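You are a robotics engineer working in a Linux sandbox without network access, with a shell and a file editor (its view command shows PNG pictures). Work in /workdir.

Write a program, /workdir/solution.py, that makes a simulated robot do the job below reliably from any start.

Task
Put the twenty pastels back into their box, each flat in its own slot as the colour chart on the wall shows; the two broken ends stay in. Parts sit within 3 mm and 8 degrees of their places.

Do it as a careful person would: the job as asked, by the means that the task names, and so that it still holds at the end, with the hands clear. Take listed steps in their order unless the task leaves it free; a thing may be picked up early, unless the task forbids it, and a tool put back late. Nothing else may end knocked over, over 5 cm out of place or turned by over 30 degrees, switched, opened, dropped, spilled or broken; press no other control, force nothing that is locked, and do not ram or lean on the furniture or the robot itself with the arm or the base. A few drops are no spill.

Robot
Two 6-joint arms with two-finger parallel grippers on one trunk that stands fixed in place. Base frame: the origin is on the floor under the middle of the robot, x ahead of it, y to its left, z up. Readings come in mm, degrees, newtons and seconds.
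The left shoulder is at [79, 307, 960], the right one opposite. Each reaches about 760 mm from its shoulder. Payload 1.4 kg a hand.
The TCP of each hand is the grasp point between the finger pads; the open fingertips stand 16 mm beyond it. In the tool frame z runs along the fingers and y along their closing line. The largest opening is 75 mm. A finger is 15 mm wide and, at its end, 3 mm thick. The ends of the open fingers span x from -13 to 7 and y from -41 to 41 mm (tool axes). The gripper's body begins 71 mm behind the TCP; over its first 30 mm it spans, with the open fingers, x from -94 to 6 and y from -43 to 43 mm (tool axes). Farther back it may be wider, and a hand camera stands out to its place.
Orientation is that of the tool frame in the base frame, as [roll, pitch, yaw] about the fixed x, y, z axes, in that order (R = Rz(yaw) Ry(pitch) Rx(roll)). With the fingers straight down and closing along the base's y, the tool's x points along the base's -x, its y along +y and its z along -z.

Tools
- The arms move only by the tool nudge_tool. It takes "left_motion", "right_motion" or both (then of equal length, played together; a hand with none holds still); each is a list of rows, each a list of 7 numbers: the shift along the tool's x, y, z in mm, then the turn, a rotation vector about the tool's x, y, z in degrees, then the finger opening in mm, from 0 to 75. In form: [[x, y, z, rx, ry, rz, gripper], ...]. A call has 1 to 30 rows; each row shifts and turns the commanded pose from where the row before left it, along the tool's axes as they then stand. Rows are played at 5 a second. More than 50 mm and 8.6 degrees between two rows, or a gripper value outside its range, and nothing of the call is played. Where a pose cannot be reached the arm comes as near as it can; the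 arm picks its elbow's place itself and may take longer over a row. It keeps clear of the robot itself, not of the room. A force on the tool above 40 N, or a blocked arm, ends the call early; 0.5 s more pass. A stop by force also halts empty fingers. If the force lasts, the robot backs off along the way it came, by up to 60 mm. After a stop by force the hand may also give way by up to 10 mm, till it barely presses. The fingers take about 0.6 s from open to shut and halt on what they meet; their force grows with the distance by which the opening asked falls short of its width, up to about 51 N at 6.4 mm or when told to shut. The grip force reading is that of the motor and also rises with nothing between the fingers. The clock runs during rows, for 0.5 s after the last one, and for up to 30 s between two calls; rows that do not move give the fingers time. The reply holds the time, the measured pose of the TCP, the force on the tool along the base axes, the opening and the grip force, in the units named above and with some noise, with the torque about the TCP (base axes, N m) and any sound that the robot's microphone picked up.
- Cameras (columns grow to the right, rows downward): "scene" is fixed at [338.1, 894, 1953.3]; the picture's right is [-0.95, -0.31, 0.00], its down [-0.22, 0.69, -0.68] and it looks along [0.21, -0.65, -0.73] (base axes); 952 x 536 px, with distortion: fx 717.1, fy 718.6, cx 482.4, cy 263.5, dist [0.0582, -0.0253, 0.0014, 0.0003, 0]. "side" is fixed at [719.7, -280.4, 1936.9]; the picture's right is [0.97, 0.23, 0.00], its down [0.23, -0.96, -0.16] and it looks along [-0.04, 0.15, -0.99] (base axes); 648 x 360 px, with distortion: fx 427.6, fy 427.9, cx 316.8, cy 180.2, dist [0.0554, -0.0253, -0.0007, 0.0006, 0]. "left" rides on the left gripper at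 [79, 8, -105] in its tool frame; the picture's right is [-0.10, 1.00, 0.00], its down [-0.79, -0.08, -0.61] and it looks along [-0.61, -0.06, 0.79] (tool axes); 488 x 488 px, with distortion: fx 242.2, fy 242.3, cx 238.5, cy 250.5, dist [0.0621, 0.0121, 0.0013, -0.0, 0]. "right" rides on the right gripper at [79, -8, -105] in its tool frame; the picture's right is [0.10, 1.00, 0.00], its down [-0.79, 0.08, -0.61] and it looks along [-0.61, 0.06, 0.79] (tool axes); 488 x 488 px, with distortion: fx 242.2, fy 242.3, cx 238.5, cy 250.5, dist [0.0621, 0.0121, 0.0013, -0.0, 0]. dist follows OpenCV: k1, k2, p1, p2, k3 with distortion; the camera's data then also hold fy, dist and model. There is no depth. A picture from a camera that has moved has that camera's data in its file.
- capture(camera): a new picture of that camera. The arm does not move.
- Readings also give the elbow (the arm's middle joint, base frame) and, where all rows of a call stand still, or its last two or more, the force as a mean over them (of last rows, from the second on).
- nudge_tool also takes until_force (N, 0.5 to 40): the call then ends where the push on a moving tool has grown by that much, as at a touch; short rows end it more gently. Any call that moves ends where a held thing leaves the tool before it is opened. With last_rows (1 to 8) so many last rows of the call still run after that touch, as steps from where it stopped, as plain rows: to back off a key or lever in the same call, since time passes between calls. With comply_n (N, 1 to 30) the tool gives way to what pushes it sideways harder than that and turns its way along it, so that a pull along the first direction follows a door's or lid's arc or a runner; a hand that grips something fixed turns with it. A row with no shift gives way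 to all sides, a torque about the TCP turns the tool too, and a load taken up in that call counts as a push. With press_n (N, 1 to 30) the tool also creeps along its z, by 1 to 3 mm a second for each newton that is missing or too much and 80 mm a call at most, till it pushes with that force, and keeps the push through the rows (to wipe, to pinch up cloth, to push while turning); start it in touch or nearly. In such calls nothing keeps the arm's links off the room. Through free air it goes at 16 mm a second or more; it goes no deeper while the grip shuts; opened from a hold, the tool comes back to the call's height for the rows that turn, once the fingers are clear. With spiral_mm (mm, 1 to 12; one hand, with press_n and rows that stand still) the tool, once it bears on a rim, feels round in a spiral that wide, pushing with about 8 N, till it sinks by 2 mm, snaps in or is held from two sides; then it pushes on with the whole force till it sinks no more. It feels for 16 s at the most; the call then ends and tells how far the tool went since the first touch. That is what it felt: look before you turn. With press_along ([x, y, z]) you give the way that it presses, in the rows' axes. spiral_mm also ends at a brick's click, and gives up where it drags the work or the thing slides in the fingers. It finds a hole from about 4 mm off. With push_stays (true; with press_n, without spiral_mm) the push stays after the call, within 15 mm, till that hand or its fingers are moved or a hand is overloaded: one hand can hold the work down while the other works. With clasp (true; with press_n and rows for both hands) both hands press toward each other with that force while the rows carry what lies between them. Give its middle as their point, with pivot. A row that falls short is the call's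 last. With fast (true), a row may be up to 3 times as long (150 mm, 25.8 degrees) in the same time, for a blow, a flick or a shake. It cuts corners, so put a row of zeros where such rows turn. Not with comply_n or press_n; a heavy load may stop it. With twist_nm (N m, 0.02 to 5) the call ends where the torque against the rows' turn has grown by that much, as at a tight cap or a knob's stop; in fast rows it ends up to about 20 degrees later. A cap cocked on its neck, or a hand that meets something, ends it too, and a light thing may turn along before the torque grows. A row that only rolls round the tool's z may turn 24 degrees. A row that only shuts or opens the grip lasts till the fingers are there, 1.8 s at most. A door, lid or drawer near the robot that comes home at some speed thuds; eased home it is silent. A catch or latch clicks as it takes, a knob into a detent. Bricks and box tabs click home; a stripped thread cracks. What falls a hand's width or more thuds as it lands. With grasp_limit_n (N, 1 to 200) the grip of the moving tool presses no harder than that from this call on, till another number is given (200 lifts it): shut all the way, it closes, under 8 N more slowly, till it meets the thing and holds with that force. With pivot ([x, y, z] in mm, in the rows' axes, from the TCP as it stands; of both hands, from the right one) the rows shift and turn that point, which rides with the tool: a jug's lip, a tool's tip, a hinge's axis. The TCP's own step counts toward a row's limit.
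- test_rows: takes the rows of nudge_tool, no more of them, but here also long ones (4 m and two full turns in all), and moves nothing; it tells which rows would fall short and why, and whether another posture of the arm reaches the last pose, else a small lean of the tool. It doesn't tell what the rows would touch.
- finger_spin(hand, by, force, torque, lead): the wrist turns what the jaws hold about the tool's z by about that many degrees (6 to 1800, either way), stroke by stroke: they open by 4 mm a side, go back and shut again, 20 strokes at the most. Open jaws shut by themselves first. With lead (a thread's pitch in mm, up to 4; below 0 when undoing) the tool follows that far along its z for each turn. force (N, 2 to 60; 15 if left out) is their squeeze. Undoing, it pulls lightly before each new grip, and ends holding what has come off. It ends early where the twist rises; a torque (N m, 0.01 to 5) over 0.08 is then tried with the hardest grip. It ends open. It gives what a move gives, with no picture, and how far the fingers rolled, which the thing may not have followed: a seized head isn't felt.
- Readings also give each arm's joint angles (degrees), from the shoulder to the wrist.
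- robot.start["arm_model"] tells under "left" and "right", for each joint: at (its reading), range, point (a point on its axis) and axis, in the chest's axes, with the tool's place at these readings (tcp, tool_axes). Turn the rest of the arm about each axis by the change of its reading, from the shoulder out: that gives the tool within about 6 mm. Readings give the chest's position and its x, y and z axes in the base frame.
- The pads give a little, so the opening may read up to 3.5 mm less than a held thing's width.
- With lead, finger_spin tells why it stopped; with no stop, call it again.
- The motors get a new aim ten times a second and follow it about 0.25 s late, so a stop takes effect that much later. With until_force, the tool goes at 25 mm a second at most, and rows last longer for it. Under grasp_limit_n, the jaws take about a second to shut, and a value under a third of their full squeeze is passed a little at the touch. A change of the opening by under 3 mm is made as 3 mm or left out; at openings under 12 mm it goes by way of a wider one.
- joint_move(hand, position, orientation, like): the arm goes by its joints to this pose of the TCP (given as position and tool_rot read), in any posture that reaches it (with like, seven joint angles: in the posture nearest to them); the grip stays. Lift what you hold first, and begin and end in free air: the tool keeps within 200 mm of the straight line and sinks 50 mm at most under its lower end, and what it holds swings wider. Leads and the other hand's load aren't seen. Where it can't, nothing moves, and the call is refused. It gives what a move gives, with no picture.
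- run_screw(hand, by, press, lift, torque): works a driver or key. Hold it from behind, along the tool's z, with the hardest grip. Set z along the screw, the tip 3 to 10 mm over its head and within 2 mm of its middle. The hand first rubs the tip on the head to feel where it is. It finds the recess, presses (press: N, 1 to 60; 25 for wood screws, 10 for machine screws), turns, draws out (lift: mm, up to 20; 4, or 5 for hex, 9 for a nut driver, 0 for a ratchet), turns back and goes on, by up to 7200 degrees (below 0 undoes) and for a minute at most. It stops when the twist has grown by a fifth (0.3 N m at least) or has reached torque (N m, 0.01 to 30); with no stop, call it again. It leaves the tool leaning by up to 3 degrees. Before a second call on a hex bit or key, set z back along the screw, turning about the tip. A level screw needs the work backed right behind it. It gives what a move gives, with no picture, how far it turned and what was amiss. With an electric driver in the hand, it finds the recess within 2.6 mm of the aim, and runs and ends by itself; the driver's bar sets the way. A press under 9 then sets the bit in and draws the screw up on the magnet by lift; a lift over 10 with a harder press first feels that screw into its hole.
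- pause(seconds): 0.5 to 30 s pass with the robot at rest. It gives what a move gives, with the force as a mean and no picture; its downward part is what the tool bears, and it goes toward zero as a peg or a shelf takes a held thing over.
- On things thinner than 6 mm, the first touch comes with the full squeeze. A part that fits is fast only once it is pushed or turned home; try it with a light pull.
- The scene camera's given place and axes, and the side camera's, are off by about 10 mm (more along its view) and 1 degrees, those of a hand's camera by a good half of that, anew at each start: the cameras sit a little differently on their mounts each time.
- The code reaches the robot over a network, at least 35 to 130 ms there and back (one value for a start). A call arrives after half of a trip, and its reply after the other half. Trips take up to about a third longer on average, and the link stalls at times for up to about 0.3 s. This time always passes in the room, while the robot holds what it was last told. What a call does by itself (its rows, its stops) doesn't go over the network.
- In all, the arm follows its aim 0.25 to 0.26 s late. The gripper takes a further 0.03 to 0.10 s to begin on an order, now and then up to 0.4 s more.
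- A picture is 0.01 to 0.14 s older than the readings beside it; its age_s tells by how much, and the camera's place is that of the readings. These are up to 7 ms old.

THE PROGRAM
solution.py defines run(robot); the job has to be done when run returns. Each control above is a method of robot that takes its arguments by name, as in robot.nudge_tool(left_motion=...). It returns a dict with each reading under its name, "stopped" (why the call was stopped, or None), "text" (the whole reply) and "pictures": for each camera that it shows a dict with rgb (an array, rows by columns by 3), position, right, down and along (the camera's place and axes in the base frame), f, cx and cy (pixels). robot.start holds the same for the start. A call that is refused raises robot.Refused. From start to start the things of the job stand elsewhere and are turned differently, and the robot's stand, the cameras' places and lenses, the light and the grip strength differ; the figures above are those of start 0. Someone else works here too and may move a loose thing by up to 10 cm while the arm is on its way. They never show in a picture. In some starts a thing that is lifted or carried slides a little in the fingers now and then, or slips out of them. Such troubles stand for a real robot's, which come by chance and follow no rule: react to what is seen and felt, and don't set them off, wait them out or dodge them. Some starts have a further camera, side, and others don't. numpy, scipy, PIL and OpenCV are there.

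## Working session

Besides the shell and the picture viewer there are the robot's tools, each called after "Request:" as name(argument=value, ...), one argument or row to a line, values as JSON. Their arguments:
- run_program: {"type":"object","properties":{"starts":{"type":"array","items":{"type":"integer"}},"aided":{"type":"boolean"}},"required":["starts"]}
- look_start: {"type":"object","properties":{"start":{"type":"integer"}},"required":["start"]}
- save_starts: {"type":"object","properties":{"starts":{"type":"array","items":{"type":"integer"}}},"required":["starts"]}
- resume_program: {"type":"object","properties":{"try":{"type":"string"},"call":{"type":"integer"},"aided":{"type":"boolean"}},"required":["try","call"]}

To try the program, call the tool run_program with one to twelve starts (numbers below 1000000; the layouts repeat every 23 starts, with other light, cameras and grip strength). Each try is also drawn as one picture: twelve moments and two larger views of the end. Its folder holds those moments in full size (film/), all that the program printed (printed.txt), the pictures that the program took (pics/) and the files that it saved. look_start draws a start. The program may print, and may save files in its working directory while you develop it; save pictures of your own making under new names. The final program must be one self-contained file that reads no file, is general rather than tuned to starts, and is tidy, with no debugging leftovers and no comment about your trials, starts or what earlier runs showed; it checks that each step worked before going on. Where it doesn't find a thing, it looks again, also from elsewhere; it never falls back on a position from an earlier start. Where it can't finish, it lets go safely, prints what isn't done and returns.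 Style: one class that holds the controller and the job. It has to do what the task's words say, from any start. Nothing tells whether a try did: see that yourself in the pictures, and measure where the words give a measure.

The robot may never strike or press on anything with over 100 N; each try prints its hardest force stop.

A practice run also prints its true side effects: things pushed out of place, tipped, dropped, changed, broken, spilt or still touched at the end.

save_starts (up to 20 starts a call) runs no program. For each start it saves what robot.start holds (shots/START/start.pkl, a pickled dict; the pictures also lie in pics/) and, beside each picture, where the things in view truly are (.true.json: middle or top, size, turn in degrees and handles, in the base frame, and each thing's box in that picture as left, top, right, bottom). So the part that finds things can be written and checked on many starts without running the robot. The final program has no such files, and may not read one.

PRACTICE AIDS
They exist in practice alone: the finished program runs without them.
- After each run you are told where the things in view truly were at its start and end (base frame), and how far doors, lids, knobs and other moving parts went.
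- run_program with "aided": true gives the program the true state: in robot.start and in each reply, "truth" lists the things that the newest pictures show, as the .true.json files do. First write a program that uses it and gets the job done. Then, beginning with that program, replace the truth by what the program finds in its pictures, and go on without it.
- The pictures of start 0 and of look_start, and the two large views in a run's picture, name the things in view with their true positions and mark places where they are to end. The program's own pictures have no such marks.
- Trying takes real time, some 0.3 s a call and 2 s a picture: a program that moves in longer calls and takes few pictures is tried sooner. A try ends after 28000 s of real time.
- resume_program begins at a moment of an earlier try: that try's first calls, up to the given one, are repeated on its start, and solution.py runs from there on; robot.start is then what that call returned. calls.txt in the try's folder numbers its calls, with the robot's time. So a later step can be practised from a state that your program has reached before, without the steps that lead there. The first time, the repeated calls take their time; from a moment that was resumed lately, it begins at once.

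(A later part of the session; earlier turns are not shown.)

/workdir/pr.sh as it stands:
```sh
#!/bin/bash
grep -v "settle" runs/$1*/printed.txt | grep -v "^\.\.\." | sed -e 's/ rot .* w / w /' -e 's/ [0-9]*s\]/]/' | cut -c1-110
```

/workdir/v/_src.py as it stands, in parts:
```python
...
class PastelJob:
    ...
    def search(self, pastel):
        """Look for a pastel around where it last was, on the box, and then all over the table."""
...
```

```bash
cd /workdir; cat p7_act.py p8_job.py harness.py
```

```text
    # ------------------------------------------------------------------ handling the pastels

    def approach(self, pastel, grasp):
        """Bring the open fingers over the pastel, and its pose up to date from there."""
        arm = grasp.arm
        self.use(arm)
        for _ in range(3):
            expected, pastel.last = pastel.pose, pastel.pose[:3, 3]
            self.travel(arm, raised(self.grasp_pose(expected, grasp), 30), self.grasp_opening(pastel, grasp)[0])
            view = self.look(arm)
            if height_of(expected) > SIDE:
                before = self.box
                self.track_box(view)
                pastel.pose = self.box @ inverse(before) @ expected
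            seen = self.find_near(view, pastel)
            if seen is not None or height_of(expected) < SIDE:
                pastel.pose = seen
            if pastel.pose is None or self.grasp_ease(pastel.pose, grasp) < -1.5:
                break
            if apart(pastel.pose, expected) < 12 and pastel.pose[:2, 0] @ expected[:2, 0] > 0.97:
                return
        raise Mishap(f'the {pastel.name} pastel is not where it was')

    def pick(self, pastel, grasp):
        arm = grasp.arm
        self.approach(pastel, grasp)
        origin, pastel.pose = pastel.pose, None
        goal, opening, on_table = self.grasp_pose(origin, grasp), arm.opening, height_of(origin) < SIDE
        if not on_table:
            tips = apply(inverse(self.box) @ goal, [(0, side * (opening / 2 + 4), 0) for side in (-1, 1)])[:, :2]
            goal[:3, 3] -= self.box[:3, :2] @ (tips - tips.clip(2 - BOX, BOX - 2)).sum(0).clip(-4, 4)
        for attempt in range(6):
            self.settle(arm, goal, on_table)
            miss = arm.tip[:3, 3] - goal[:3, 3]
            self.say('settle', miss, arm.lag)
            if abs(miss[2]) < (1.1 + 0.2 * attempt if on_table else 1.5 + 1.2 * attempt) and np.hypot(*miss[:2]) < 3.5 + 0.5 * attempt:
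                break
            self.rise(arm, height_of(goal) + 24)
        else:
            raise Mishap(f'the fingers do not get down beside the {pastel.name} pastel')
        for _ in range(2):
            self.fingers(arm, *[(pastel.size if grasp.turn % 180 else SIDE) - SQUEEZE] * 3)
            self.say('grip', arm.width, arm.grip)
            if self.fits_grip(grasp):
                break
        else:
            self.fingers(arm, opening)
            self.rise(arm, CARRY)
            pastel.misses.append(origin)
            raise Mishap(f'the fingers have missed the {pastel.name} pastel')
        level = inverse(self.grasp_pose(origin, Record(turn=grasp.turn, lean=grasp.lean, roll=0))) @ origin
        middle = apply(inverse(arm.tip), origin[:3, 3]) * (1, 0, 1)
        arm.held = Record(pastel=pastel, grasp=grasp, origin=origin, pose=frame(level[:3, :3], middle))
        self.rise(arm, height_of(goal) + 36)
        self.check_hold(arm)

    @staticmethod
    def fits_grip(grasp):
        return grasp.arm.grip > 3 and 0.7 < grasp.arm.width - grasp.arm.opening < (7 if grasp.turn % 180 else 4)

    def check_hold(self, arm):
        if not self.fits_grip(arm.held.grasp):
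            arm.lost = arm.tip[:3, 3]
            raise Mishap(f'the {arm.held.pastel.name} pastel is not properly in the fingers')

    def lay(self, arm, pose):
        pastel, tip = arm.held.pastel, pose @ inverse(arm.held.pose)
        self.travel(arm, raised(tip, 25))
        self.settle(arm, raised(tip, -1), False)
        laid = arm.tip @ arm.held.pose
        self.say('lay', height_of(laid) - 5)
        self.fingers(arm, min(arm.width + 16, 75))
        arm.held, pastel.pose = None, flat(*laid[:2, 3], yaw_of(laid), TABLE + SIDE / 2)
        self.rise(arm, 40)

    def ferry(self, pastel):
        """Move a pastel to a spot that is out of the box's way, and from where it can be put in."""
        grasp, spot = self.plan_ferrying(pastel)
        self.say('FERRY', pastel.name, grasp.arm.hand, grasp.turn, grasp.lean, grasp.roll, pastel.pose[:3, 3], spot[:2, 3])
        self.pick(pastel, grasp)
        grasp.arm.held.origin = spot
        self.lay(grasp.arm, spot)

    def dip(self, arm, entry, hold):
        """Lower the held pastel's outer end onto its slot until it lands well in line; then its height, or None."""
        shift = np.array([0, 0, -2.5])
        for _ in range(4):
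            self.settle(arm, self.box @ frame(position=shift) @ entry.pose @ inverse(hold), False)
            off = apply(inverse(self.box) @ arm.tip @ hold @ inverse(entry.pose), entry.point) - entry.point
            self.rep(arm, entry, 'dip')
            if abs(off[0]) < 1.2 and abs(off[1]) < (1.5 if arm.held.pastel.worn else 3):
                return off[2]
            shift[:2] -= 0.5 * off[:2].clip(-3, 3)
            self.rise(arm, height_of(arm.tip) - off[2] + 16)
        return None

    def enter(self, arm):
        """Get the outer end of the held pastel into its slot, and let go of it there."""
        pastel, grasp = arm.held.pastel, arm.held.grasp
        hold = arm.held.pose @ flat(0, 0, grasp.turn, 0)
        entry = self.find_entry(self.box, pastel, arm, grasp.lean, -3)
        if entry is None:
            raise Mishap(f'the slot of the {pastel.name} pastel is out of reach')
        self.say('INSERT', pastel.name, arm.hand, grasp.lean, entry.merit)
        over, presses = raised(entry.pose @ inverse(hold), 16), 0
        self.travel(arm, self.box @ raised(over, 20))
        for _ in range(7):
            self.settle(arm, self.box @ over)
            self.check_hold(arm)
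            self.track_box(self.look(arm))
            height = self.dip(arm, entry, hold) if apart(arm.tip, self.box @ over) < 7 else None
            if height is not None:
                self.push(arm, [raised(arm.tip, part * min(-9 - height, -2)) for part in (0.3, 0.6, 1)], 3)
                self.rep(arm, entry, 'press')
                if apply(inverse(self.box) @ arm.tip, hold[:3, 3])[2] < FOAM + 3.1 - 0.6 * presses:
                    self.fingers(arm, 16)
                    arm.held, pastel.pose, pastel.misses = None, self.on_slot(pastel), []
                    return self.rise(arm, FOAM + 30)
                self.rise(arm, over[2, 3] + 10)
                presses += 1
            if presses == 2:
                break
        raise Mishap(f'the {pastel.name} pastel does not go into its slot')

    def on_slot(self, pastel):
        return self.box @ flat(*pastel.slot, 90, FOAM + SIDE / 2)

    def shove(self, pastel, beyond):
        """Push the pastel's raised end along until it drops, by opening the fingers behind it; then feel its height."""
        arm, lean = self.find_shover(pastel)
        self.use(arm)
        self.travel(arm, raised(self.slot_pose(pastel, -BEHIND, lean), 45), 0)
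        for _ in range(3):
            self.settle(arm, raised(self.slot_pose(pastel, -BEHIND, lean), 25))
            self.track_box(self.look(arm))
            if apart(arm.tip, self.slot_pose(pastel, -BEHIND, lean)) < 9:
                break
        pastel.pose = self.on_slot(pastel)
        self.settle(arm, raised(self.slot_pose(pastel, -BEHIND, lean), 3), False)
        place = apply(inverse(self.box), arm.tip[:3, 3])
        gap = (pastel.slot[1] - place[1]) * np.sign(pastel.slot[1]) - pastel.slot_length / 2
        self.say('   shove from', place[0] - pastel.slot[0], gap, place[2] - FOAM, arm.hand, lean, self.true(pastel))
        reach = 2 * (gap + beyond - 3)
        self.fingers(arm, reach / 2, reach, reach, reach, reach, 0)
        middle = self.slot_pose(pastel, 0.45 * pastel.slot_length, lean)
        self.push(arm, [raised(arm.tip, 10), raised(arm.tip, 20), raised(middle, 23)])
        self.settle(arm, raised(middle, -5), False)
        height = apply(inverse(self.box) @ arm.tip, FINGER[0, :4])[:, 2].min()
        self.rise(arm, FOAM + 30)
        return height

    def insert(self, arm):
        """Put the held pastel into its slot."""
        pastel = arm.held.pastel
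        self.enter(arm)
        for beyond in (2, 4):
            height = self.shove(pastel, beyond)
            self.say('PAT', pastel.name, height, beyond, self.true(pastel, True))
            if height < FOAM + 1.6:
                pastel.home = True
                return
        raise Mishap(f'the {pastel.name} pastel does not lie flat in its slot')

    def search(self, pastel):
        """Look for a pastel around where it last was, on the box, and then all over the table."""
        views = []
        places = [self.box[:3, 3]] if pastel.last is None else [pastel.last, self.box[:3, 3]]
        for yaw, place in product((0, 70, -70), places):
            views.append(self.watch(place, yaw))
            self.identify(views)
            if pastel.pose is not None:
                return
        found = [seen for view in views for seen in self.sightings(view, [pastel], FOAM)
                 if self.unlike(pastel, seen.colour, seen.length) < 4 and all(apart(seen.pose, miss) > 10 for miss in pastel.misses)]
        if found:
            pastel.pose = min(found, key=lambda seen: self.unlike(pastel, seen.colour, seen.length) + 10 * seen.misfit).pose
            return
        for arm in self.arms:
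            self.identify(self.sweep(arm))
            if pastel.pose is not None:
                return
        raise Mishap(f'the {pastel.name} pastel is nowhere to be seen')

    # ------------------------------------------------------------------ handling the box

    def track_box(self, view):
        """Bring the box's pose up to date from a close picture."""
        box = self.fit_box([view], self.box)
        if box is None:
            self.box_lost = True
            raise Mishap('the box is not where it was')
        self.say('box', apply(inverse(self.box), box[:3, 3])[:2], height_of(box), yaw_of(box) - yaw_of(self.box), self.share, 'drift', apply(inverse(self.work), box[:3, 3])[:2], yaw_of(box) - yaw_of(self.work))
        self.box = box

    def find_box(self):
        views = []
        for yaw in (0, 60, -60):
            views.append(self.watch(self.box[:3, 3], yaw))
            box = self.fit_box(views, self.box)
            box = self.fit_box(views, self.spot_box(views)) if box is None else box
            if box is not None:
                self.box, self.box_lost = flattened(box), False
                return
        raise Mishap('the box is nowhere to be seen')

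    def stroke(self, start, goal, along, height, least_lean):
        """The arm, and its poses from first to last, for leading the box by both fingertips at this place of it."""
        def tip(box, lean):
            return box @ tool_pose((along, 0, height + 6 * np.sin(np.radians(lean))), 0, lean)

        options = []
        for arm in self.arms:
            leans = [next((lean for lean in range(least_lean, 47, 2) if self.ease(arm, tip(box, lean)) > 0), None)
                     for box in (start, goal)]
            if None not in leans:
                options.append((sum(leans) - 0.01 * arm.side * start[1, 3], arm, leans))
        if not options:
            raise Mishap('the box is out of reach')
        _, arm, leans = min(options, key=lambda option: option[0])
        change = inverse(start) @ goal
        return arm, [tip(start @ frame(turn(part * turn_of(change[:3, :3])), part * change[:3, 3]), np.interp(part, (0, 1), leans))
                     for part in np.linspace(0, 1, int(apart(start, goal) / 11) + 2)]

    def pull_box(self):
        """Draw the box near, with a fingertip in each slot of its front row."""
        arm, tips = self.stroke(self.box, self.work @ flat(-8, 0, 0, 0), self.pastels[9].slot[0] + 5, FOAM - 5, 30)
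        self.use(arm)
        self.travel(arm, raised(tips[0], 30), 64)
        self.settle(arm, raised(tips[0], -5), False)
        self.push(arm, [raised(tip, -7) for tip in tips])
        self.say('pulled', arm.hand, arm.tip[:3, 3] - tips[-1][:3, 3])
        self.fingers(arm, 64)
        self.rise(arm, CARRY)
        self.box = self.work
        self.find_box()

    def push_box(self):
        """Slide the box back to where it stood, with both fingertips on its front wall."""
        arm, tips = self.stroke(self.box @ flat(-12, 0, 0, 0), self.home, -BOX[0] - 5, 8, 14)
        self.use(arm)
        self.travel(arm, raised(tips[0], 30), 70)
        self.settle(arm, tips[0])
        self.push(arm, tips)
        self.say('pushed', arm.hand, arm.tip[:3, 3] - tips[-1][:3, 3])
        self.push(arm, [tips[-1] @ frame(position=(0, 0, -back)) for back in (10, 25)])
        self.rise(arm, CARRY)
        self.box = self.home
        self.find_box()

    # ------------------------------------------------------------------ the job

    def attempt(self, step, *arguments):
        """Do a step; after a mishap, get the hands empty."""
        try:
            step(*arguments)
        except (Mishap, self.robot.Refused) as mishap:
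            self.say('MISHAP', str(mishap))
            for arm in self.arms:
                self.empty(arm)

    def empty(self, arm):
        """Lay down what the hand still holds, or note where it was lost."""
        for _ in range(3):
            if arm.held is None:
                return
            if arm.grip < 3:
                arm.held.pastel.last = arm.lost
                break
            try:
                self.lay(arm, arm.held.origin)
            except (Mishap, self.robot.Refused):
                continue
        arm.held = None
        self.fingers(arm, 40)

    def take_stock(self):
        views = self.survey()
        self.identify(views)
        rough = self.spot_box(views)
        self.box = self.fit_box(views, rough)
        if self.box is None:
            self.box = rough
            self.find_box()
        self.home = self.box = flattened(self.box)
        self.map_table(views)
        self.plan_work()
        self.say('missing', [p.name for p in self.pastels if p.pose is None], self.home[:2, 3], self.work[:2, 3])

    def in_lane(self, pastel):
        return pastel.pose is None or min(self.box_distance(box, apply(pastel.pose, self.corners(pastel.size))).min()
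                                          for box in self.lane()) < 14

    def clear(self, pastel):
        pastel.tries += 1
        if pastel.pose is None:
            self.search(pastel)
        if self.in_lane(pastel):
            self.ferry(pastel)

    def fetch_box(self):
        """Clear the way, and draw the box to where the hands reach all of its slots."""
        for _ in range(4):
            while blocking := [pastel for pastel in self.pastels if pastel.tries < 4 and self.in_lane(pastel)]:
                self.attempt(self.clear, min(blocking, key=lambda pastel: (pastel.tries, self.crowding(pastel))))
            self.identify([self.watch((self.box[:3, 3] + self.work[:3, 3]) / 2)])
            self.find_box()
            if not any(pastel.tries < 4 and self.in_lane(pastel) for pastel in self.pastels):
                self.mark()
                self.attempt(self.pull_box)
            self.say('box off', apply(inverse(self.work), self.box[:3, 3]), yaw_of(self.box) - yaw_of(self.work))
            if apart(self.box, self.work) < 25:
                return

    def crowding(self, pastel):
        """How awkward it is to take this pastel next: for its neighbours, or for a change of hands."""
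        if pastel.pose is None:
            return 0
        room = self.loose_room(apply(pastel.pose, [(0, -15, 0), (0, 15, 0)]), pastel, [self.box]).min()
        return max(8 - room, 0) - 0.004 * self.busy.side * pastel.pose[1, 3]

    def advance(self, loose):
        """Put the handiest of these pastels into its slot, or at least bring it nearer to that."""
        drift = apply(inverse(self.work), self.box[:3, 3])[1]
        loose.sort(key=lambda pastel: 5 * pastel.tries + self.crowding(pastel) + 0.15 * drift * np.sign(pastel.slot[1])
                   - 12 * (pastel.pose is None) - 99 * (pastel.pose is not None and height_of(pastel.pose) > SIDE))
        pastel = loose[0]
        pastel.tries += 1
        if self.box_lost:
            self.find_box()
        if pastel.pose is None:
            self.search(pastel)
        grasp = self.plan_placing(pastel)
        if grasp is None:
            self.ferry(pastel)
        else:
            self.pick(pastel, grasp)
            self.insert(grasp.arm)

    def fill_box(self):
        for pastel in self.pastels:
            pastel.tries = 0
        while loose := [pastel for pastel in self.pastels if not pastel.home and pastel.tries < 7]:
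            self.mark()
            self.attempt(self.advance, loose)

    def return_box(self):
        for _ in range(4):
            self.find_box()
            self.say('box from home', apply(inverse(self.home), self.box[:3, 3]), yaw_of(self.box) - yaw_of(self.home))
            if apart(self.box, self.home) < 25:
                return
            self.mark()
            self.attempt(self.push_box)

    def withdraw(self):
        for arm in self.arms:
            self.empty(arm)
            self.travel(arm, self.around(arm, *REST), 75)

    def run(self):
        for step in (self.take_stock, self.fetch_box, self.fill_box, self.return_box, self.withdraw):
            if self.home is not None or step in (self.take_stock, self.withdraw):
                try:
                    step()
                except (Mishap, self.robot.Refused) as mishap:
                    print('Broke off a step:', mishap)
        left = [pastel.name for pastel in self.pastels if not pastel.home]
        print('Not in their slots: ' + ', '.join(left) if left else 'All twenty pastels are in their slots.')
        if self.home is not None and apart(self.box, self.home) > 40:
            print('The box is not back in its place.')

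import pickle, time, traceback
np.set_printoptions(suppress=True, linewidth=220, formatter={'float': lambda x: f'{x:.2f}'})
LIMIT=1150
class Limit(Exception): pass
class Spy:
    def __init__(s, robot): s.r=robot; s.start=robot.start; s.Refused=robot.Refused; s.log=[]; s.n=0; s.last=robot.start
    def __getattr__(s, name):
        def call(**k):
            if len(s.log)>=LIMIT: raise Limit()
            r=getattr(s.r,name)(**k); s.n+=1
            s.log.append((s.n,name,k,{a:b for a,b in r.items() if a not in('pictures','text') and (a!='truth' or name=='capture')}))
            s.truth=r.get('truth')
            if r.get('heard'): print(f'[{s.n} 0s] HEARD',r['heard'])
            if 'time_s' in r and name!='capture': s.last=r
            return r
        return call
class Dev(PastelJob):
    views=[]; marks={}
    def look(s, arm):
        v=PastelJob.look(s,arm); v.n=s.robot.n; v.truth=s.robot.log[-1][3].get('truth'); v.box=getattr(s,'box',None); v.homes=[p.home for p in s.pastels]; v.held=arm.held and (arm.held.pastel.index,arm.held.pose.copy()); v.width=arm.width; s.views.append(v); return v
    def say(s,*a): print(f'[{s.robot.n} {s.robot.last.get("time_s",0):.0f}s]',*[f'{x:.2f}' if isinstance(x,float) else x for x in a])
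    def rep(s,arm,entry,what):
        hold=arm.held.pose@flat(0,0,arm.held.grasp.turn,0); P=inverse(s.box)@arm.tip@hold; off=apply(P@inverse(entry.pose),entry.point)-entry.point
        s.say('  ',what,'off',off,'mid',P[2,3],'rot',np.degrees(turn_of(P[:3,:3]@entry.pose[:3,:3].T)),'w',arm.width,arm.grip,s.true(arm.held.pastel,what=='press'))
    def true(s,pastel,fresh=False):
        if 'truth' not in s.robot.start: return ''
        T=s.robot.truth; return ''.join(f"T z={t['centre'][2]:.0f} tilt={t['tilt']}" for t in T or [] if t['name']==pastel.name+' pastel')
    def state(s): return {k:v for k,v in s.__dict__.items() if k not in('robot','dbg')}
    def mark(s): s.marks[s.robot.n]=pickle.dumps(s.state())
    def dump(s):
        for v in s.views: v.tones=None
        pickle.dump(dict(views=s.views,log=s.robot.log,state=s.state(),marks=s.marks),open('dev.pkl','wb'))
def run(robot):
    if RESUME: j=Dev.__new__(Dev); j.robot=Spy(robot)
    else: j=Dev(Spy(robot))
    try:
        if RESUME:
            import base64,zlib; j.robot.n=RESUME[0]; j.__dict__.update(pickle.loads(zlib.decompress(base64.b64decode(RESUME[1]))))
        experiment(j)
    except Limit: print('call limit')
    except Exception: traceback.print_exc(file=__import__('sys').stdout)
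    finally: j.dump(); print('\n'.join(['.'*150]*14))
```

```bash
cd /workdir; for r in 118 119 120 121 122 123; do echo "== $r"; ls runs/020_start$r | tr '\n' ' '; echo; ./pr.sh 020_start$r | grep -E "HEARD|MISHAP|Traceback|limit" | cut -c1-90 | awk '{ $2=""; print }' | sed -e 's/MISHAP//' | head -24; done
```

```text
== 118
calls.txt film film.png pics printed.txt solution.py 
[241]  the red pastel does not lie flat in its slot
[249]  the fingers have missed the red pastel
[344]  the red pastel is nowhere to be seen
[451]  the ochre pastel does not lie flat in its slot
[459]  the fingers have missed the ochre pastel
[491]  the teal pastel does not lie flat in its slot
[499]  the fingers have missed the teal pastel
[556]  there is no way to fetch the ochre pastel
[652]  the teal pastel is nowhere to be seen
[709]  the royal blue pastel does not lie flat in its slot
[717]  the fingers have missed the royal blue pastel
[811]  the royal blue pastel is nowhere to be seen
[927]  the black pastel does not go into its slot
== 119
calls.txt dev.pkl film film.png pics printed.txt solution.py 
[272]  the white pastel does not lie flat in its slot
[497]  the sky blue pastel does not lie flat in its slot
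[505]  the fingers have missed the sky blue pastel
[570]  the magenta pastel does not lie flat in its slot
[575]  crash
[576]  the right arm was stopped: stopped in row 3 (right hand): the held thing left
[603]  the fingers have missed the magenta pastel
[632]  the fingers have missed the sky blue pastel
[691]  the violet pastel does not lie flat in its slot
[734]  the yellow pastel does not go into its slot
[839]  crash
[840]  the left arm was stopped: stopped in row 5 (left hand): the held thing left t
[937]  the black pastel is nowhere to be seen
[1031]  the black pastel is nowhere to be seen
[1058]  the fingers have missed the magenta pastel
call 
== 120
calls.txt dev.pkl film film.png pics printed.txt solution.py 
[144]  the left arm was stopped: left hand out of reach, approached as far as the ar
[340]  the black pastel does not lie flat in its slot
[348]  the fingers have missed the black pastel
[382]  the fingers have missed the black pastel
[460]  the peach pastel does not lie flat in its slot
[470]  the fingers have missed the peach pastel
[593]  the peach pastel is nowhere to be seen
[596]  the dark grey pastel is not where it was
[602]  the dark grey pastel is not where it was
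[608]  the dark grey pastel is not where it was
[715]  the umber pastel does not lie flat in its slot
[799]  the box is not where it was
[841]  the dark grey pastel is not where it was
[935]  the peach pastel is nowhere to be seen
[1061]  the peach pastel is nowhere to be seen
[1093]  the black pastel is not where it was
call 
== 121
calls.txt film film.png pics printed.txt solution.py 
[279]  the light orange pastel does not lie flat in its slot
[287]  the fingers have missed the light orange pastel
[432]  the light orange pastel is nowhere to be seen
[487]  the violet pastel does not lie flat in its slot
[497]  the fingers have missed the violet pastel
[665]  the violet pastel is nowhere to be seen
[701]  the dark brown pastel does not lie flat in its slot
[713]  the fingers have missed the dark brown pastel
[807]  the dark brown pastel is nowhere to be seen
[823]  the box is not where it was
[875]  the dark green pastel does not lie flat in its slot
== 122
calls.txt dev.pkl film film.png pics printed.txt solution.py 
[107]  the umber pastel is not where it was
[110]  the sky blue pastel is not where it was
[202]  the magenta pastel does not lie flat in its slot
[207]  crash
[208]  the right arm was stopped: stopped in row 3 (right hand): the held thing left
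[235]  the fingers have missed the magenta pastel
[373]  the navy blue pastel does not lie flat in its slot
[381]  the fingers have missed the navy blue pastel
[457]  the fingers have missed the navy blue pastel
[497]  the violet pastel does not lie flat in its slot
[502]  crash
[503]  the right arm was stopped: stopped in row 4 (right hand): the held thing left
[530]  the fingers have missed the violet pastel
[587]  the teal pastel does not lie flat in its slot
[594]  crash
[595]  the right arm was stopped: stopped in row 3 (right hand): the held thing left
[622]  the fingers have missed the teal pastel
[625]  the dark orange pastel is not where it was
[634]  the dark orange pastel is not where it was
[643]  the dark orange pastel is not where it was
[648]  the ochre pastel is not where it was
[686]  the box is not where it was
[867]  the magenta pastel is nowhere to be seen
[962]  the violet pastel is nowhere to be seen
== 123
calls.txt dev.pkl film film.png pics printed.txt solution.py 
[391]  the yellow pastel does not go into its slot
[541]  the white pastel does not lie flat in its slot
[617]  the royal blue pastel does not lie flat in its slot
[627]  the fingers have missed the royal blue pastel
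[719]  the royal blue pastel is nowhere to be seen
[884]  the royal blue pastel is nowhere to be seen
[1027]  the royal blue pastel is nowhere to be seen
[1037]  the box is not where it was
[1139]  the royal blue pastel is nowhere to be seen
[1149]  the box is not where it was
call 
```

```bash
cd /workdir; cat p3_pastel.py p4_box.py
```

```text
    # ------------------------------------------------------------------ seeing the pastels

    @staticmethod
    def log_tones(view):
        """Per pixel: log(red / green), log(green / blue) and log brightness."""
        level = np.log(cv2.GaussianBlur(view.rgb.astype(np.float32), (0, 0), 0.7) + 6)
        return np.dstack([level[..., 0] - level[..., 1], level[..., 1] - level[..., 2], level.mean(2)])

    def wood_tone(self, view):
        tones = self.log_tones(view)
        wood = (view.clear > 0) & (np.abs(tones[..., :2] - view.arm.wood) < (0.2, 0.35)).all(2)
        return np.median(tones[wood], 0) if wood.sum() > 2000 else np.r_[view.arm.wood, 4.6]

    def tones(self, view):
        """The picture's tones, relative to the wood's in this camera."""
        if view.tones is None:
            view.tones = np.float32(self.log_tones(view) - np.r_[view.arm.wood, self.wood_tone(view)[2]])
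        return view.tones

    @staticmethod
    def corners(length, worn=False):
        """The corners of a pastel; a worn one tapers toward its +x."""
        squares = [(x, y, z) for x in (-length / 2, length / 2 - 16 * worn) for y in (-5, 5) for z in (-5, 5)]
        rings = [(length / 2 - x, radius * np.cos(angle), radius * np.sin(angle))
                 for x, radius in ((8, 4.9), (3, 3.7), (0, 1.3)) for angle in np.arange(8) * np.pi / 4]
        return np.array(squares + rings * worn)

    def blobs(self, view, pastels, plane, half):
        """For each of these pastels, the rough poses of the patches of its hue and size on a square of that plane."""
        tones, clear, grid = self.plan_view(view, self.tones(view), plane, (half, half), 1)
        way = grid - view.pose[:3, 3]
        clear &= np.hypot(way[..., 0], way[..., 1]) < -1.7 * way[..., 2]
        for pastel in pastels:
            off = np.linalg.norm((tones[..., :2] - pastel.colour[:2]) @ HUE_SCALE, axis=2)
            alike = (clear & (off < 0.45 * np.linalg.norm(pastel.colour[:2] @ HUE_SCALE))
                     & (np.abs(tones[..., 2] - pastel.colour[2] + 0.25) < 0.85))
            _, parts, sizes, _ = cv2.connectedComponentsWithStats(
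                cv2.morphologyEx(np.uint8(alike), cv2.MORPH_OPEN, np.ones((4, 4))))
            for label in np.nonzero((sizes[:, 4] > 5 * pastel.length) & (sizes[:, 4] < 32 * pastel.length))[0]:
                part = parts == label
                points = grid[part][:, :2]
                spread, axes = np.linalg.eigh(np.cov(points.T))
                width, length = np.sqrt(12 * spread)
                if width < 28 and -14 < length - pastel.length < 20 and self.unlike(pastel, np.median(tones[part], 0)) < 6:
                    yield pastel, flat(*points.mean(0), np.degrees(np.arctan2(axes[1, 1], axes[0, 1])), plane[2, 3])

    @staticmethod
    def unlike(pastel, colour, length=None):
        """How far a colour and a length are from this pastel's, counted in their usual scatter."""
        off = (colour - pastel.colour) / ((0.03, 0.04, 0.25) + (0.08, 0.08, 0) * np.abs(pastel.colour))
        return np.linalg.norm(np.r_[off, 0 if length is None else (length - pastel.length) / 2.5])

    def top_colour(self, view, pose, length):
        points = [(x, y, SIDE / 2) for x in np.linspace(-1, 1, 15) * (length / 2 - 7) for y in (-1.5, 0, 1.5)]
        column, row = np.clip(np.round(self.pixels(view, apply(pose, points))), 0, len(view.clear) - 1).astype(int).T
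        seen = view.clear[row, column] > 0
        return np.median(self.tones(view)[row[seen], column[seen]], 0) if seen.sum() > 10 else None

    def outline_depth(self, view, pose, shape, where):
        """How many pixels these image points lie within the outline of a shape at this pose."""
        corners = self.pixels(view, apply(pose, shape))
        hull = corners[cv2.convexHull(corners.astype(np.float32), returnPoints=False)[:, 0]]
        sides = np.roll(hull, -1, 0) - hull
        normals = sides[:, ::-1] * (-1, 1) / (np.linalg.norm(sides, axis=1)[:, None] + 1e-9)
        return (where @ normals.T - (hull * normals).sum(1)).min(1)

    def fit_pastel(self, view, pose, length, colour, spread, length_spread, worn=False):
        """Fit a pastel's outline to the pixels of its hue; spread says how freely its pose may change, axis by axis."""
        spread = np.r_[spread, length_spread]
        free = spread > 0
        change = np.zeros(7)
        for reach in (10, 5):
            start, shape = pose @ twist(change[:6]), self.corners(length + change[6], worn)
            corners = self.pixels(view, apply(start, shape))
            low, high = np.clip([corners.min(0) - reach, corners.max(0) + reach], 0, len(view.clear)).astype(int)
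            where = np.stack(np.meshgrid(np.arange(low[0], high[0]), np.arange(low[1], high[1])), -1).reshape(-1, 2)
            where = where[view.clear[where[:, 1], where[:, 0]] > 0]
            depth = self.outline_depth(view, start, shape, where)
            where, depth = where[depth > -reach], depth[depth > -reach]
            if (depth > 0).sum() < 60 or (depth < -2).sum() < 60:
                return None
            hue = self.tones(view)[where[:, 1], where[:, 0], :2] @ HUE_SCALE
            ground = np.median(hue[depth < -2], 0)
            step = colour[:2] @ HUE_SCALE - ground
            share = (hue - ground) @ step / (step @ step + 1e-6)
            stray = np.abs((hue - ground) @ (step[1], -step[0])) / (step @ step + 1e-6)
            share = np.clip(2.2 * share - 0.45, 0, 1) * (stray < 0.6)

            def misfit(x):
                change[free] = x
                inside = self.outline_depth(view, pose @ twist(change[:6]), self.corners(length + change[6], worn), where)
                return 0.5 + 0.5 * np.tanh(inside / (0.2 * reach)) - share, x / spread[free]

            error = misfit(fit(misfit, change[free], 1.0, 4, 0.02))[0]
        return Record(pose=pose @ twist(change[:6]), length=length + change[6], change=change,
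                      misfit=(error ** 2).sum() / (depth > 0).sum(), shown=(depth > 0).sum() / cv2.contourArea(cv2.convexHull(np.float32(corners))))

    def sightings(self, view, pastels, ground):
        """Where things like these pastels lie in this view, on the table or, higher up, on the box."""
        found = []
        for pastel, pose in self.blobs(view, pastels, flat(*view.pose[:2, 3], 0, TABLE + ground + SIDE / 2), 300):
            colour = self.top_colour(view, pose, pastel.length)
            on_box = self.box is not None and self.box_distance(self.box, pose[:3, 3]) < 0
            if colour is None or on_box != (ground > 0) or any(apart(seen.pose, pose) < 8 for seen in found):
                continue
            seen = self.fit_pastel(view, pose, pastel.length, colour, (5, 5, 0, 0, 0, 8), 10)
            if seen and seen.misfit < (0.4 if on_box else 0.2):
                seen.colour = self.top_colour(view, seen.pose, seen.length)
                way = view.pose[:3, 3] - seen.pose[:3, 3]
                seen.weight = (way[2] / np.linalg.norm(way)) ** 4 * seen.shown ** 2
                if seen.colour is not None and seen.shown > 0.8:
                    found.append(seen)
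        return found

    def identify(self, views, ground=0.0):
        """Find the loose pastels in the views and note their poses; one that isn't seen keeps the pose it has."""
        pastels = [pastel for pastel in self.pastels if not pastel.home]
        groups = []
        for seen in sorted((s for view in views for s in self.sightings(view, pastels, ground)), key=lambda s: -s.weight):
            group = next((g for g in groups if apart(g[0].pose, seen.pose) < 11), None)
            if group:
                group.append(seen)
            else:
                groups.append([seen])
        costs = np.full((len(pastels), len(groups) + len(pastels)), 5.0)
        for k, group in enumerate(groups):
            colour, length = np.median([s.colour for s in group[:5]], 0), np.median([s.length for s in group[:5]])
            unlike = np.array([self.unlike(pastel, colour, length) - 1.5 * self.lies_at(pastel, group[0].pose)
                               for pastel in self.pastels])
            costs[:, k] = (3 * unlike - 2 * unlike.min() + 1 / len(group))[[pastel.index for pastel in pastels]]
        for i, k in zip(*linear_sum_assignment(costs)):
            if k < len(groups):
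                pastels[i].pose = groups[k][0].pose

    def lies_at(self, pastel, pose):
        known = self.box @ flat(*pastel.slot, 90, 0) if pastel.home else pastel.pose
        return known is not None and apart(known, pose) < 9 and abs(known[:2, 0] @ pose[:2, 0]) > 0.97

    def find_near(self, view, pastel):
        """The pastel's pose as seen from close by around where it was; None if it isn't there."""
        poses = [pose for _, pose in self.blobs(view, [pastel], flat(*pastel.pose[:2, 3], 0, pastel.pose[2, 3]), 70)]
        for pose in sorted(poses, key=lambda pose: apart(pose, pastel.pose)) + [pastel.pose]:
            colour = self.top_colour(view, pose, pastel.length)
            seen = colour is not None and self.fit_pastel(view, pose, pastel.length, colour, (5, 5, 0, 0, 0, 8), 3)
            if (not seen or seen.misfit > 0.2 or self.unlike(pastel, colour, seen.length) > 4
                    or any(self.lies_at(other, seen.pose) for other in self.pastels if other is not pastel)):
                continue
            if pastel.worn:
                fits = [self.fit_pastel(view, seen.pose @ flat(0, 0, yaw, 0) @ flat(2, 0, 0, 0), pastel.size - 1, colour,
                                        (5, 5, 0, 0, 0, 8), 0.3, True) for yaw in (0, 180)]
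                seen = min(filter(None, fits), key=lambda found: found.misfit, default=seen)
            return seen.pose @ flat(0, 0, 180 * (seen.pose[:2, 0] @ pastel.pose[:2, 0] < 0), 0)
        return None

    # ------------------------------------------------------------------ seeing the box and the table

    def table_map(self, views, height):
        """Tones of all views laid on one level plane, as a weighted mean, with each cell's place."""
        total, weights = 0, 1e-6
        for view in views:
            tones, clear, grid = self.plan_view(view, self.tones(view), flat(560, 0, 0, height), (400, 660), 4)
            way = view.pose[:3, 3] - grid
            weight = clear * (way[..., 2] / np.linalg.norm(way, axis=2)) ** 6
            total, weights = total + np.clip(tones, -2, 2) * weight[..., None], weights + weight
        return total / weights[..., None], weights > 1e-3, grid

    def spot_box(self, views):
        """The rough pose of the box: the darkest oblong of its size that hasn't the wood's hue."""
        tones, seen, grid = self.table_map(views, TABLE + FOAM)
        dark = np.float32(seen * np.where((tones[..., 2] < -0.7) & (tones[..., 1] < -0.3) & (tones[..., 1] > -1.4), 1, -1))
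        wood = np.float32(seen & (np.abs(tones[..., :2]) < (0.2, 0.3)).all(2))
        cells = np.stack(np.meshgrid(*[np.arange(-160, 161, 4)] * 2, indexing='ij'), -1)
        best = (-np.inf,)
        for yaw in range(-40, 41, 2):
            out = (np.abs(cells @ flat(0, 0, yaw)[:2, :2]) - BOX).max(2)
            score = (cv2.filter2D(dark, -1, np.float32(out < 0), borderType=cv2.BORDER_CONSTANT)
                     + cv2.filter2D(wood, -1, np.float32((out > 0) & (out < 24)), borderType=cv2.BORDER_CONSTANT))
            best = max(best, (score.max(), yaw, score.argmax()))
        return flat(*grid.reshape(-1, 3)[best[2], :2], best[1])

    def box_edges(self, eye):
        """Points of the box's outline and of the slots' edges that show from this place, each with its way to the light."""
        def oblong(middle, half, height, counts):
            return [(*(middle + half * (normal + part * np.eye(2)[1 - axis])), height, *normal, 0)
                    for axis in (0, 1) for normal in (np.eye(2)[axis], -np.eye(2)[axis])
                    for part in np.linspace(-1, 1, 2 * counts[axis] + 1)[1::2]]

        outline = oblong(0, BOX, RIM, (14, 22))
        empty = [edge for pastel in self.pastels if not pastel.home
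                 for edge in oblong(pastel.slot, np.array([SLOT_WIDTH, pastel.slot_length]) / 2, FOAM, (4, 1))]
        filled = [edge for pastel in self.pastels if pastel.home and pastel.colour[2] > -0.4
                  for edge in oblong(pastel.slot, np.array([SIDE, pastel.size]) / 2, FOAM, (3, 1))]
        points, normals = np.split(np.array(outline + empty + filled), 2, axis=1)
        outer, bright = np.arange(len(points)) < len(outline), np.arange(len(points)) >= len(outline + empty)
        facing = ((points - eye) * normals).sum(1)
        points[outer & (facing < 0), 2] = 0
        normals[bright] *= -1
        over_rim = points + (eye - points) * (RIM - FOAM) / (eye[2] - FOAM)
        shows = outer | ((bright | (facing > 0.15 * eye[2])) & (np.abs(over_rim[:, :2]) < BOX - 4).all(1))
        return points[shows], normals[shows], outer[shows]

    def edge_profiles(self, view, box, offsets):
        """For each edge point in sight, how steeply the picture brightens at these offsets from it."""
        eye = apply(inverse(box), view.pose[:3, 3])
        points, normals, outer = self.box_edges(eye)
        along = np.cross((0, 0, 1), normals)
        where = self.pixels(view, apply(box, points[:, None, None] + offsets[:, None, None] * normals[:, None, None]
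                                        + np.linspace(-3, 3, 5)[:, None] * along[:, None, None]))[..., ::-1].T
        clear = map_coordinates(view.clear, where, order=0).min(0).T > 0
        light = (view.rgb / np.float32(255)) ** GAMMA
        red, green, blue = (map_coordinates(light[..., k], where, order=1).mean(0).T for k in range(3))
        levels = red + (green + blue) * ~outer[:, None]
        slope = gaussian_filter1d(levels, 2.0, order=1)
        reddening = maximum_filter1d(gaussian_filter1d((red - blue) / (red + blue + 0.003), 2.0, order=1), 7)
        contrast = np.where(outer[:, None], 2 * reddening, slope / (gaussian_filter1d(levels, 4.0) + 0.003)) * clear
        way = points - eye
        weight = np.minimum(1, 170 * eye[2] / (way ** 2).sum(1)) * clear[:, len(offsets) // 2]
        push = np.c_[normals[:, :2], -(way * normals).sum(1) / way[:, 2]]
        lever = np.c_[push, np.radians(np.cross(points, push))]
        keep = weight > 0.25
        return [part[keep] for part in (slope, contrast, weight, lever, outer, points)]

    def all_profiles(self, views, box, offsets):
        return map(np.concatenate, zip(*[self.edge_profiles(view, box, offsets) for view in views]))

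    def refine_box(self, views, box):
        """Fit the box's pose to the edges close by; with it comes the share of them that agree."""
        moved = np.zeros(6)
        for half in (3.5, 2.5, 1.5, 1.5):
            offsets = np.arange(-half - 2, half + 2.1, EDGE_STEP)
            slope, contrast, weight, lever, outer, points = self.all_profiles(views, box, offsets)
            peak = 8 + slope[:, 8:-8].argmax(1)
            good = (peak > 8) & (peak < len(offsets) - 9) & (contrast[np.arange(len(peak)), peak] > np.where(outer, 0.06, 0.03))
            if good.sum() < 15 or outer.sum() < 8:
                return 0.0, box
            change = fit(lambda x: ((lever @ x - offsets[peak])[good] * weight[good], (moved + x) / BOX_SPREAD),
                         np.zeros(6), 0.1 + 0.15 * half, 4)
            box, moved = box @ twist(change), moved + change
        agree = good & (np.abs(lever @ change - offsets[peak]) < 1)
        shares = np.abs(lever[agree, :2]).sum(0) / (np.abs(lever[:, :2]).sum(0) + 2)
        self.dbg = Record(points=points, outer=outer, good=good, agree=agree, moved=moved, lever=lever)
        return (shares.sum() + agree[outer].mean()) / 3 * (shares.min() > 0.4), box

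    def fit_box(self, views, box):
        """The box's pose from its edges, looked for around the given one; None where they don't fit."""
        box, offsets, shifts = flattened(box), np.arange(-31, 31.1, EDGE_STEP), np.arange(-21, 22)
        _, contrast, weight, lever, outer, points = self.all_profiles(views, box, offsets)
        tries = np.stack(np.meshgrid(shifts, shifts, shifts[::2] / 3), -1).reshape(-1, 3)
        gain = maximum_filter1d(np.clip(contrast, 0, np.where(outer, 0.3, 0.1)[:, None]), 5) * weight[:, None]
        index = np.clip(np.round((tries @ lever[:, [0, 1, 5]].T - offsets[0]) / EDGE_STEP), 0, len(offsets) - 1).astype(int)
        best = tries[gain[np.arange(len(gain)), index].sum(1).argmax()]
        share, box = max((self.refine_box(views, start) for start in (box, box @ flat(*best, 0))), key=lambda found: found[0])
        self.share = share
        return box if share > 0.65 else None
```

```bash
cd /workdir; cat > t70.py <<'E'
import re,sys,glob
for d in sorted(glob.glob('runs/%s*'%sys.argv[1])):
    L=open(d+'/printed.txt').read().split('\n'); print('==',d)
    cur=None
    for l in L:
        m=re.match(r'\[(\d+) \d+s\] +(.*)',l)
        if not m: continue
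        n,t=m.groups()
        T=re.search(r'T z=(-?\d+) tilt=(\S+)',t); T=f'{int(T[1])-760}/{float(T[2]):.0f}' if T else '?'
        if t.startswith('INSERT'):
            if cur: print(cur)
            a=t.split(); cur=f'{n:>4} {" ".join(a[1:-3])[:9]:9} {a[-3][0]}{a[-2]:>3}'
        elif t.startswith('dip') : 
            o=re.search(r'off \[(.*?)\]',t)[1].split(); last=f' d({float(o[0]):.1f},{float(o[1]):.1f},{float(o[2]):.1f}) {T}'; cur+='.'
        elif t.startswith('press'):
            mid=re.search(r'mid (\S+)',t)[1]; cur+=last+f' P{float(mid):.1f} {T}'
        elif t.startswith('shove from'):
            a=t.split(); cur+=f' |S({float(a[2]):.1f},{float(a[3]):.0f},{float(a[4]):.1f}){a[5][0]}{a[6]} {T}'
        elif t.startswith('PAT'):
            h=re.search(r'(\d+\.\d+) \d',t)[1]; cur+=f' pat{float(h):.1f} {T}'
    print(cur)
E
python3 t70.py 020_start118;python3 t70.py 020_start119; python3 t70.py 020_start122
```

```text
== runs/020_start118
 189 magenta   r  0. d(-0.2,0.4,-2.7) 22/10 P15.9 17/10 |S(-0.2,16,4.4)r0 16/11 pat15.3 11/0
 214 red       r  0. d(-1.0,-1.0,-2.5) 23/10 P17.7 19/9 |S(-0.2,15,4.9)r0 20/0 pat18.4 17/43 |S(0.8,16,2.6)r0 17/43 pat18.0 17/44
 350 dark brow r  0... d(0.1,0.9,-3.7) 22/10 P16.1 17/10 |S(0.4,15,2.1)r0 16/11 pat15.2 11/0
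 377 sienna    r  0. d(0.1,-1.1,-2.6) 23/10 P15.6 16/10 |S(1.4,15,4.2)r0 16/11 pat15.1 11/0
 402 violet    r  0. d(-0.6,-0.3,-1.1) 23/10 P18.4 18/9 |S(0.9,17,5.1)r0 16/11 pat15.2 11/0
 425 ochre     r  0. d(0.1,0.1,-1.7) ? P17.2 ? |S(2.4,17,7.1)r12 ? pat18.1 ? |S(4.2,16,5.5)r12 ? pat17.6 ?
 465 teal      r  0. d(0.8,-1.1,-0.8) 24/10 P17.9 18/9 |S(1.7,16,5.3)r6 20/0 pat18.3 17/41 |S(1.7,18,5.3)r6 17/41 pat18.5 17/43
 658 light gre r  0.. d(0.1,-0.9,0.6) 25/12 P16.6 16/11 |S(2.8,16,7.3)r12 16/11 pat15.3 11/0
 683 royal blu r  0. d(-0.9,1.0,-0.8) 24/9 P18.1 19/9 |S(1.6,16,6.4)r0 20/29 pat18.0 17/43 |S(2.0,16,5.0)r0 17/43 pat19.0 17/44
 817 sky blue  r  0. d(0.6,-0.4,-1.6) 24/10 P17.7 19/10 |S(-0.7,17,2.7)r0 20/0 pat15.2 11/0
 840 yellow    r 28.... d(1.2,-1.4,-2.3) 24/9 P14.9 16/10 |S(3.2,17,6.8)r18 16/10 pat15.6 11/0
 915 black     l  0. d(0.7,-0.6,0.6) 26/11 P21.9 23/8. d(-0.1,-0.2,-2.4) 23/6 P20.6 23/6
 949 navy blue l  8. d(-0.2,-0.6,-1.7) 24/10 P17.0 18/8 |S(3.5,16,5.9)l30 20/0 pat17.4 17/40 |S(4.1,16,7.6)l30 17/40 pat16.1 17/44
 983 umber     l  8. d(0.8,-0.8,-0.7) 25/10 P17.7 19/10 |S(3.3,18,7.7)l24 20/11 pat13.4 20/53
1010 dark gree r  8. d(-1.2,0.4,-3.3) 22/9 P17.5 19/9
== runs/020_start119
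 180 dark oran r  0. d(1.0,-0.4,-3.2) 22/10 P16.2 16/11 |S(0.3,16,3.6)r0 16/11 pat15.6 11/0
 207 dark brow r  0. d(-0.7,-1.3,-0.7) 25/10 P19.9 21/2.. d(0.8,0.3,-2.8) 23/2 P18.1 20/2 |S(0.8,16,2.4)r0 16/11 pat15.4 11/0
 241 white     r  0. d(1.1,-0.3,-0.9) ? P22.0 ?. d(-0.5,-0.2,-1.4) ? P16.5 ? |S(3.2,15,6.5)r6 ? pat20.5 ? |S(0.9,15,1.9)r6 ? pat21.4 ?
 293 ochre     r  0. d(-0.9,-1.0,-1.7) ? P17.6 ? |S(1.8,16,5.4)r0 ? pat15.8 ?
 316 sienna    r  0. d(0.5,-1.2,-3.3) 21/11 P16.4 16/11 |S(-0.1,15,2.9)r0 16/11 pat15.4 11/0
 339 red       r  0. d(-0.3,0.0,-1.6) 24/9 P17.8 19/9 |S(-0.1,16,4.0)r0 20/0 pat15.5 11/0
 362 teal      r  0. d(-0.7,-0.3,-1.4) 24/10 P17.8 19/9 |S(-2.2,16,2.0)r0 16/11 pat15.8 11/0
 387 dark grey r  0. d(0.0,-0.1,-1.4) 23/10 P19.0 19/10. d(0.5,0.9,-1.7) 22/10 P16.5 16/10 |S(0.2,16,3.7)r0 16/10 pat15.3 11/0
 419 royal blu r  0.. d(-0.1,-1.2,-1.9) 23/10 P18.2 19/10 |S(0.9,17,3.2)r0 16/11 pat15.3 11/0
 444 peach     r  0. d(0.2,-1.0,-1.8) ? P15.5 ? |S(0.6,16,4.0)r0 ? pat15.6 ?
 471 sky blue  r  0. d(-0.0,-0.6,-1.6) 24/10 P17.9 19/9 |S(1.8,15,4.2)r0 20/25 pat19.2 17/43 |S(1.7,16,5.2)r0 17/43 pat19.3 17/45
 515 light ora r  0. d(1.2,-0.6,-2.8) ? P15.6 ? |S(0.1,17,4.4)r0 ? pat15.7 ?
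 542 magenta   r 28.. d(-1.0,-1.6,-3.5) 23/10 P16.5 18/9 |S(1.1,15,2.4)r0 20/0 pat18.7 17/41 |S(-1.3,15,2.1)r0 17/41 pat18.9 17/41
 638 light gre r  8. d(0.7,-0.2,-1.8) 24/9 P15.5 17/10 |S(0.3,17,4.9)r6 16/11 pat15.4 11/0
 663 violet    r  0.. d(-1.1,-1.3,-2.8) 23/10 P17.0 18/10 |S(-0.4,15,2.5)r0 20/0 pat18.8 17/42 |S(-0.7,15,2.8)r0 17/42 pat18.9 17/43
 712 yellow    l 15... d(-0.2,0.2,-1.0) 24/9 P20.3 22/4.... d(-0.1,-0.8,-2.4) 24/4 P19.6 22/4
 749 umber     l  0. d(-0.8,0.6,-1.4) 24/10 P17.8 19/10 |S(2.4,16,4.8)l12 16/10 pat14.8 11/0
 772 navy blue l  0. d(0.2,0.6,-1.5) 24/10 P17.8 19/10 |S(-1.4,13,-1.3)l12 20/25 pat20.5 16/11 |S(0.1,15,0.5)l12 16/11 pat14.3 11/0
 808 dark gree l  8. d(-0.8,0.7,-0.8) 24/9 P15.7 16/10 |S(3.2,18,10.0)l24 16/10 pat15.2 11/0
 831 black     l  0..
== runs/020_start122
 176 magenta   r  0. d(-1.2,-1.2,-3.1) 23/10 P16.7 19/10 |S(-0.1,15,3.7)r0 20/34 pat18.0 17/44 |S(1.1,15,2.8)r0 17/44 pat17.7 17/44
 243 sienna    r  0... d(-0.5,1.1,-2.6) 24/10 P15.0 17/10 |S(0.6,15,2.1)r0 16/11 pat15.0 11/0
 270 red       r  0.. d(0.2,-0.4,-2.9) 24/9 P14.7 17/9 |S(0.2,15,3.2)r0 16/11 pat15.2 11/0
 299 dark brow r  0. d(-0.3,-0.5,-2.8) 23/10 P16.1 17/10 |S(0.4,16,4.7)r0 16/11 pat15.0 11/0
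 324 sky blue  r  0. d(0.0,1.5,-2.1) 24/10 P14.8 16/10 |S(0.4,15,4.2)r0 16/10 pat15.1 11/0
 347 navy blue r  0. d(0.9,-0.3,-1.7) 25/9 P16.8 19/9 |S(0.3,16,3.0)r0 20/31 pat18.8 17/43 |S(-0.3,16,3.5)r0 17/43 pat18.6 17/43
 387 light ora r  0. d(0.1,0.3,-2.2) ? P15.2 ? |S(0.8,17,3.8)r0 ? pat15.5 ?
 414 white     r  0. d(-0.1,0.5,-1.9) ? P16.0 ? |S(1.9,17,4.9)r12 ? pat14.9 ?
 471 violet    r 22. d(-0.6,-0.5,-4.1) 23/10 P15.7 18/10 |S(0.2,16,3.5)r0 20/31 pat17.5 17/41 |S(1.3,17,3.2)r0 17/41 pat17.8 17/42
 538 light gre r  0. d(0.1,-0.2,-1.8) 23/9 P15.5 17/10 |S(1.8,16,4.6)r6 16/10 pat15.5 11/0
 561 teal      r  0. d(-0.5,-0.1,-4.0) 22/9 P16.1 18/9 |S(0.5,16,3.7)r0 20/27 pat19.8 17/40 |S(0.2,15,4.3)r0 17/40 pat19.1 17/41
 682 peach     r 22
 700 umber     r  0. d(-0.6,-0.9,-2.1) 24/10 P17.1 19/10 |S(-0.2,17,2.2)r0 17/11 pat19.9 16/10 |S(-0.3,16,2.3)r0 16/10 pat14.9 11/0
 732 royal blu r  0. d(0.1,1.4,-1.5) 24/9 P15.3 17/9 |S(-0.6,16,3.5)r0 16/11 pat15.1 11/0
 755 dark gree r  0. d(-0.4,1.2,-0.9) 25/9 P14.9 16/10 |S(0.7,16,3.7)r0 16/10 pat15.0 11/0
 976 yellow    r 28. d(0.3,0.9,-1.0) 26/10 P14.2 17/10 |S(2.0,15,3.2)r12 16/11 pat15.0 11/0
1001 dark grey l 15. d(-1.0,1.1,-2.0) 24/9 P17.1 18/9 |S(1.2,13,2.4)l24 20/34 pat15.7 17/41
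1026 black     l  0. d(0.8,0.2,-2.8) 23/11 P17.0 18/11 |S(1.5,17,6.5)l24 17/38 pat17.4 17/37 |S(2.4,16,5.7)l24 17/37 pat17.9 17/38
```

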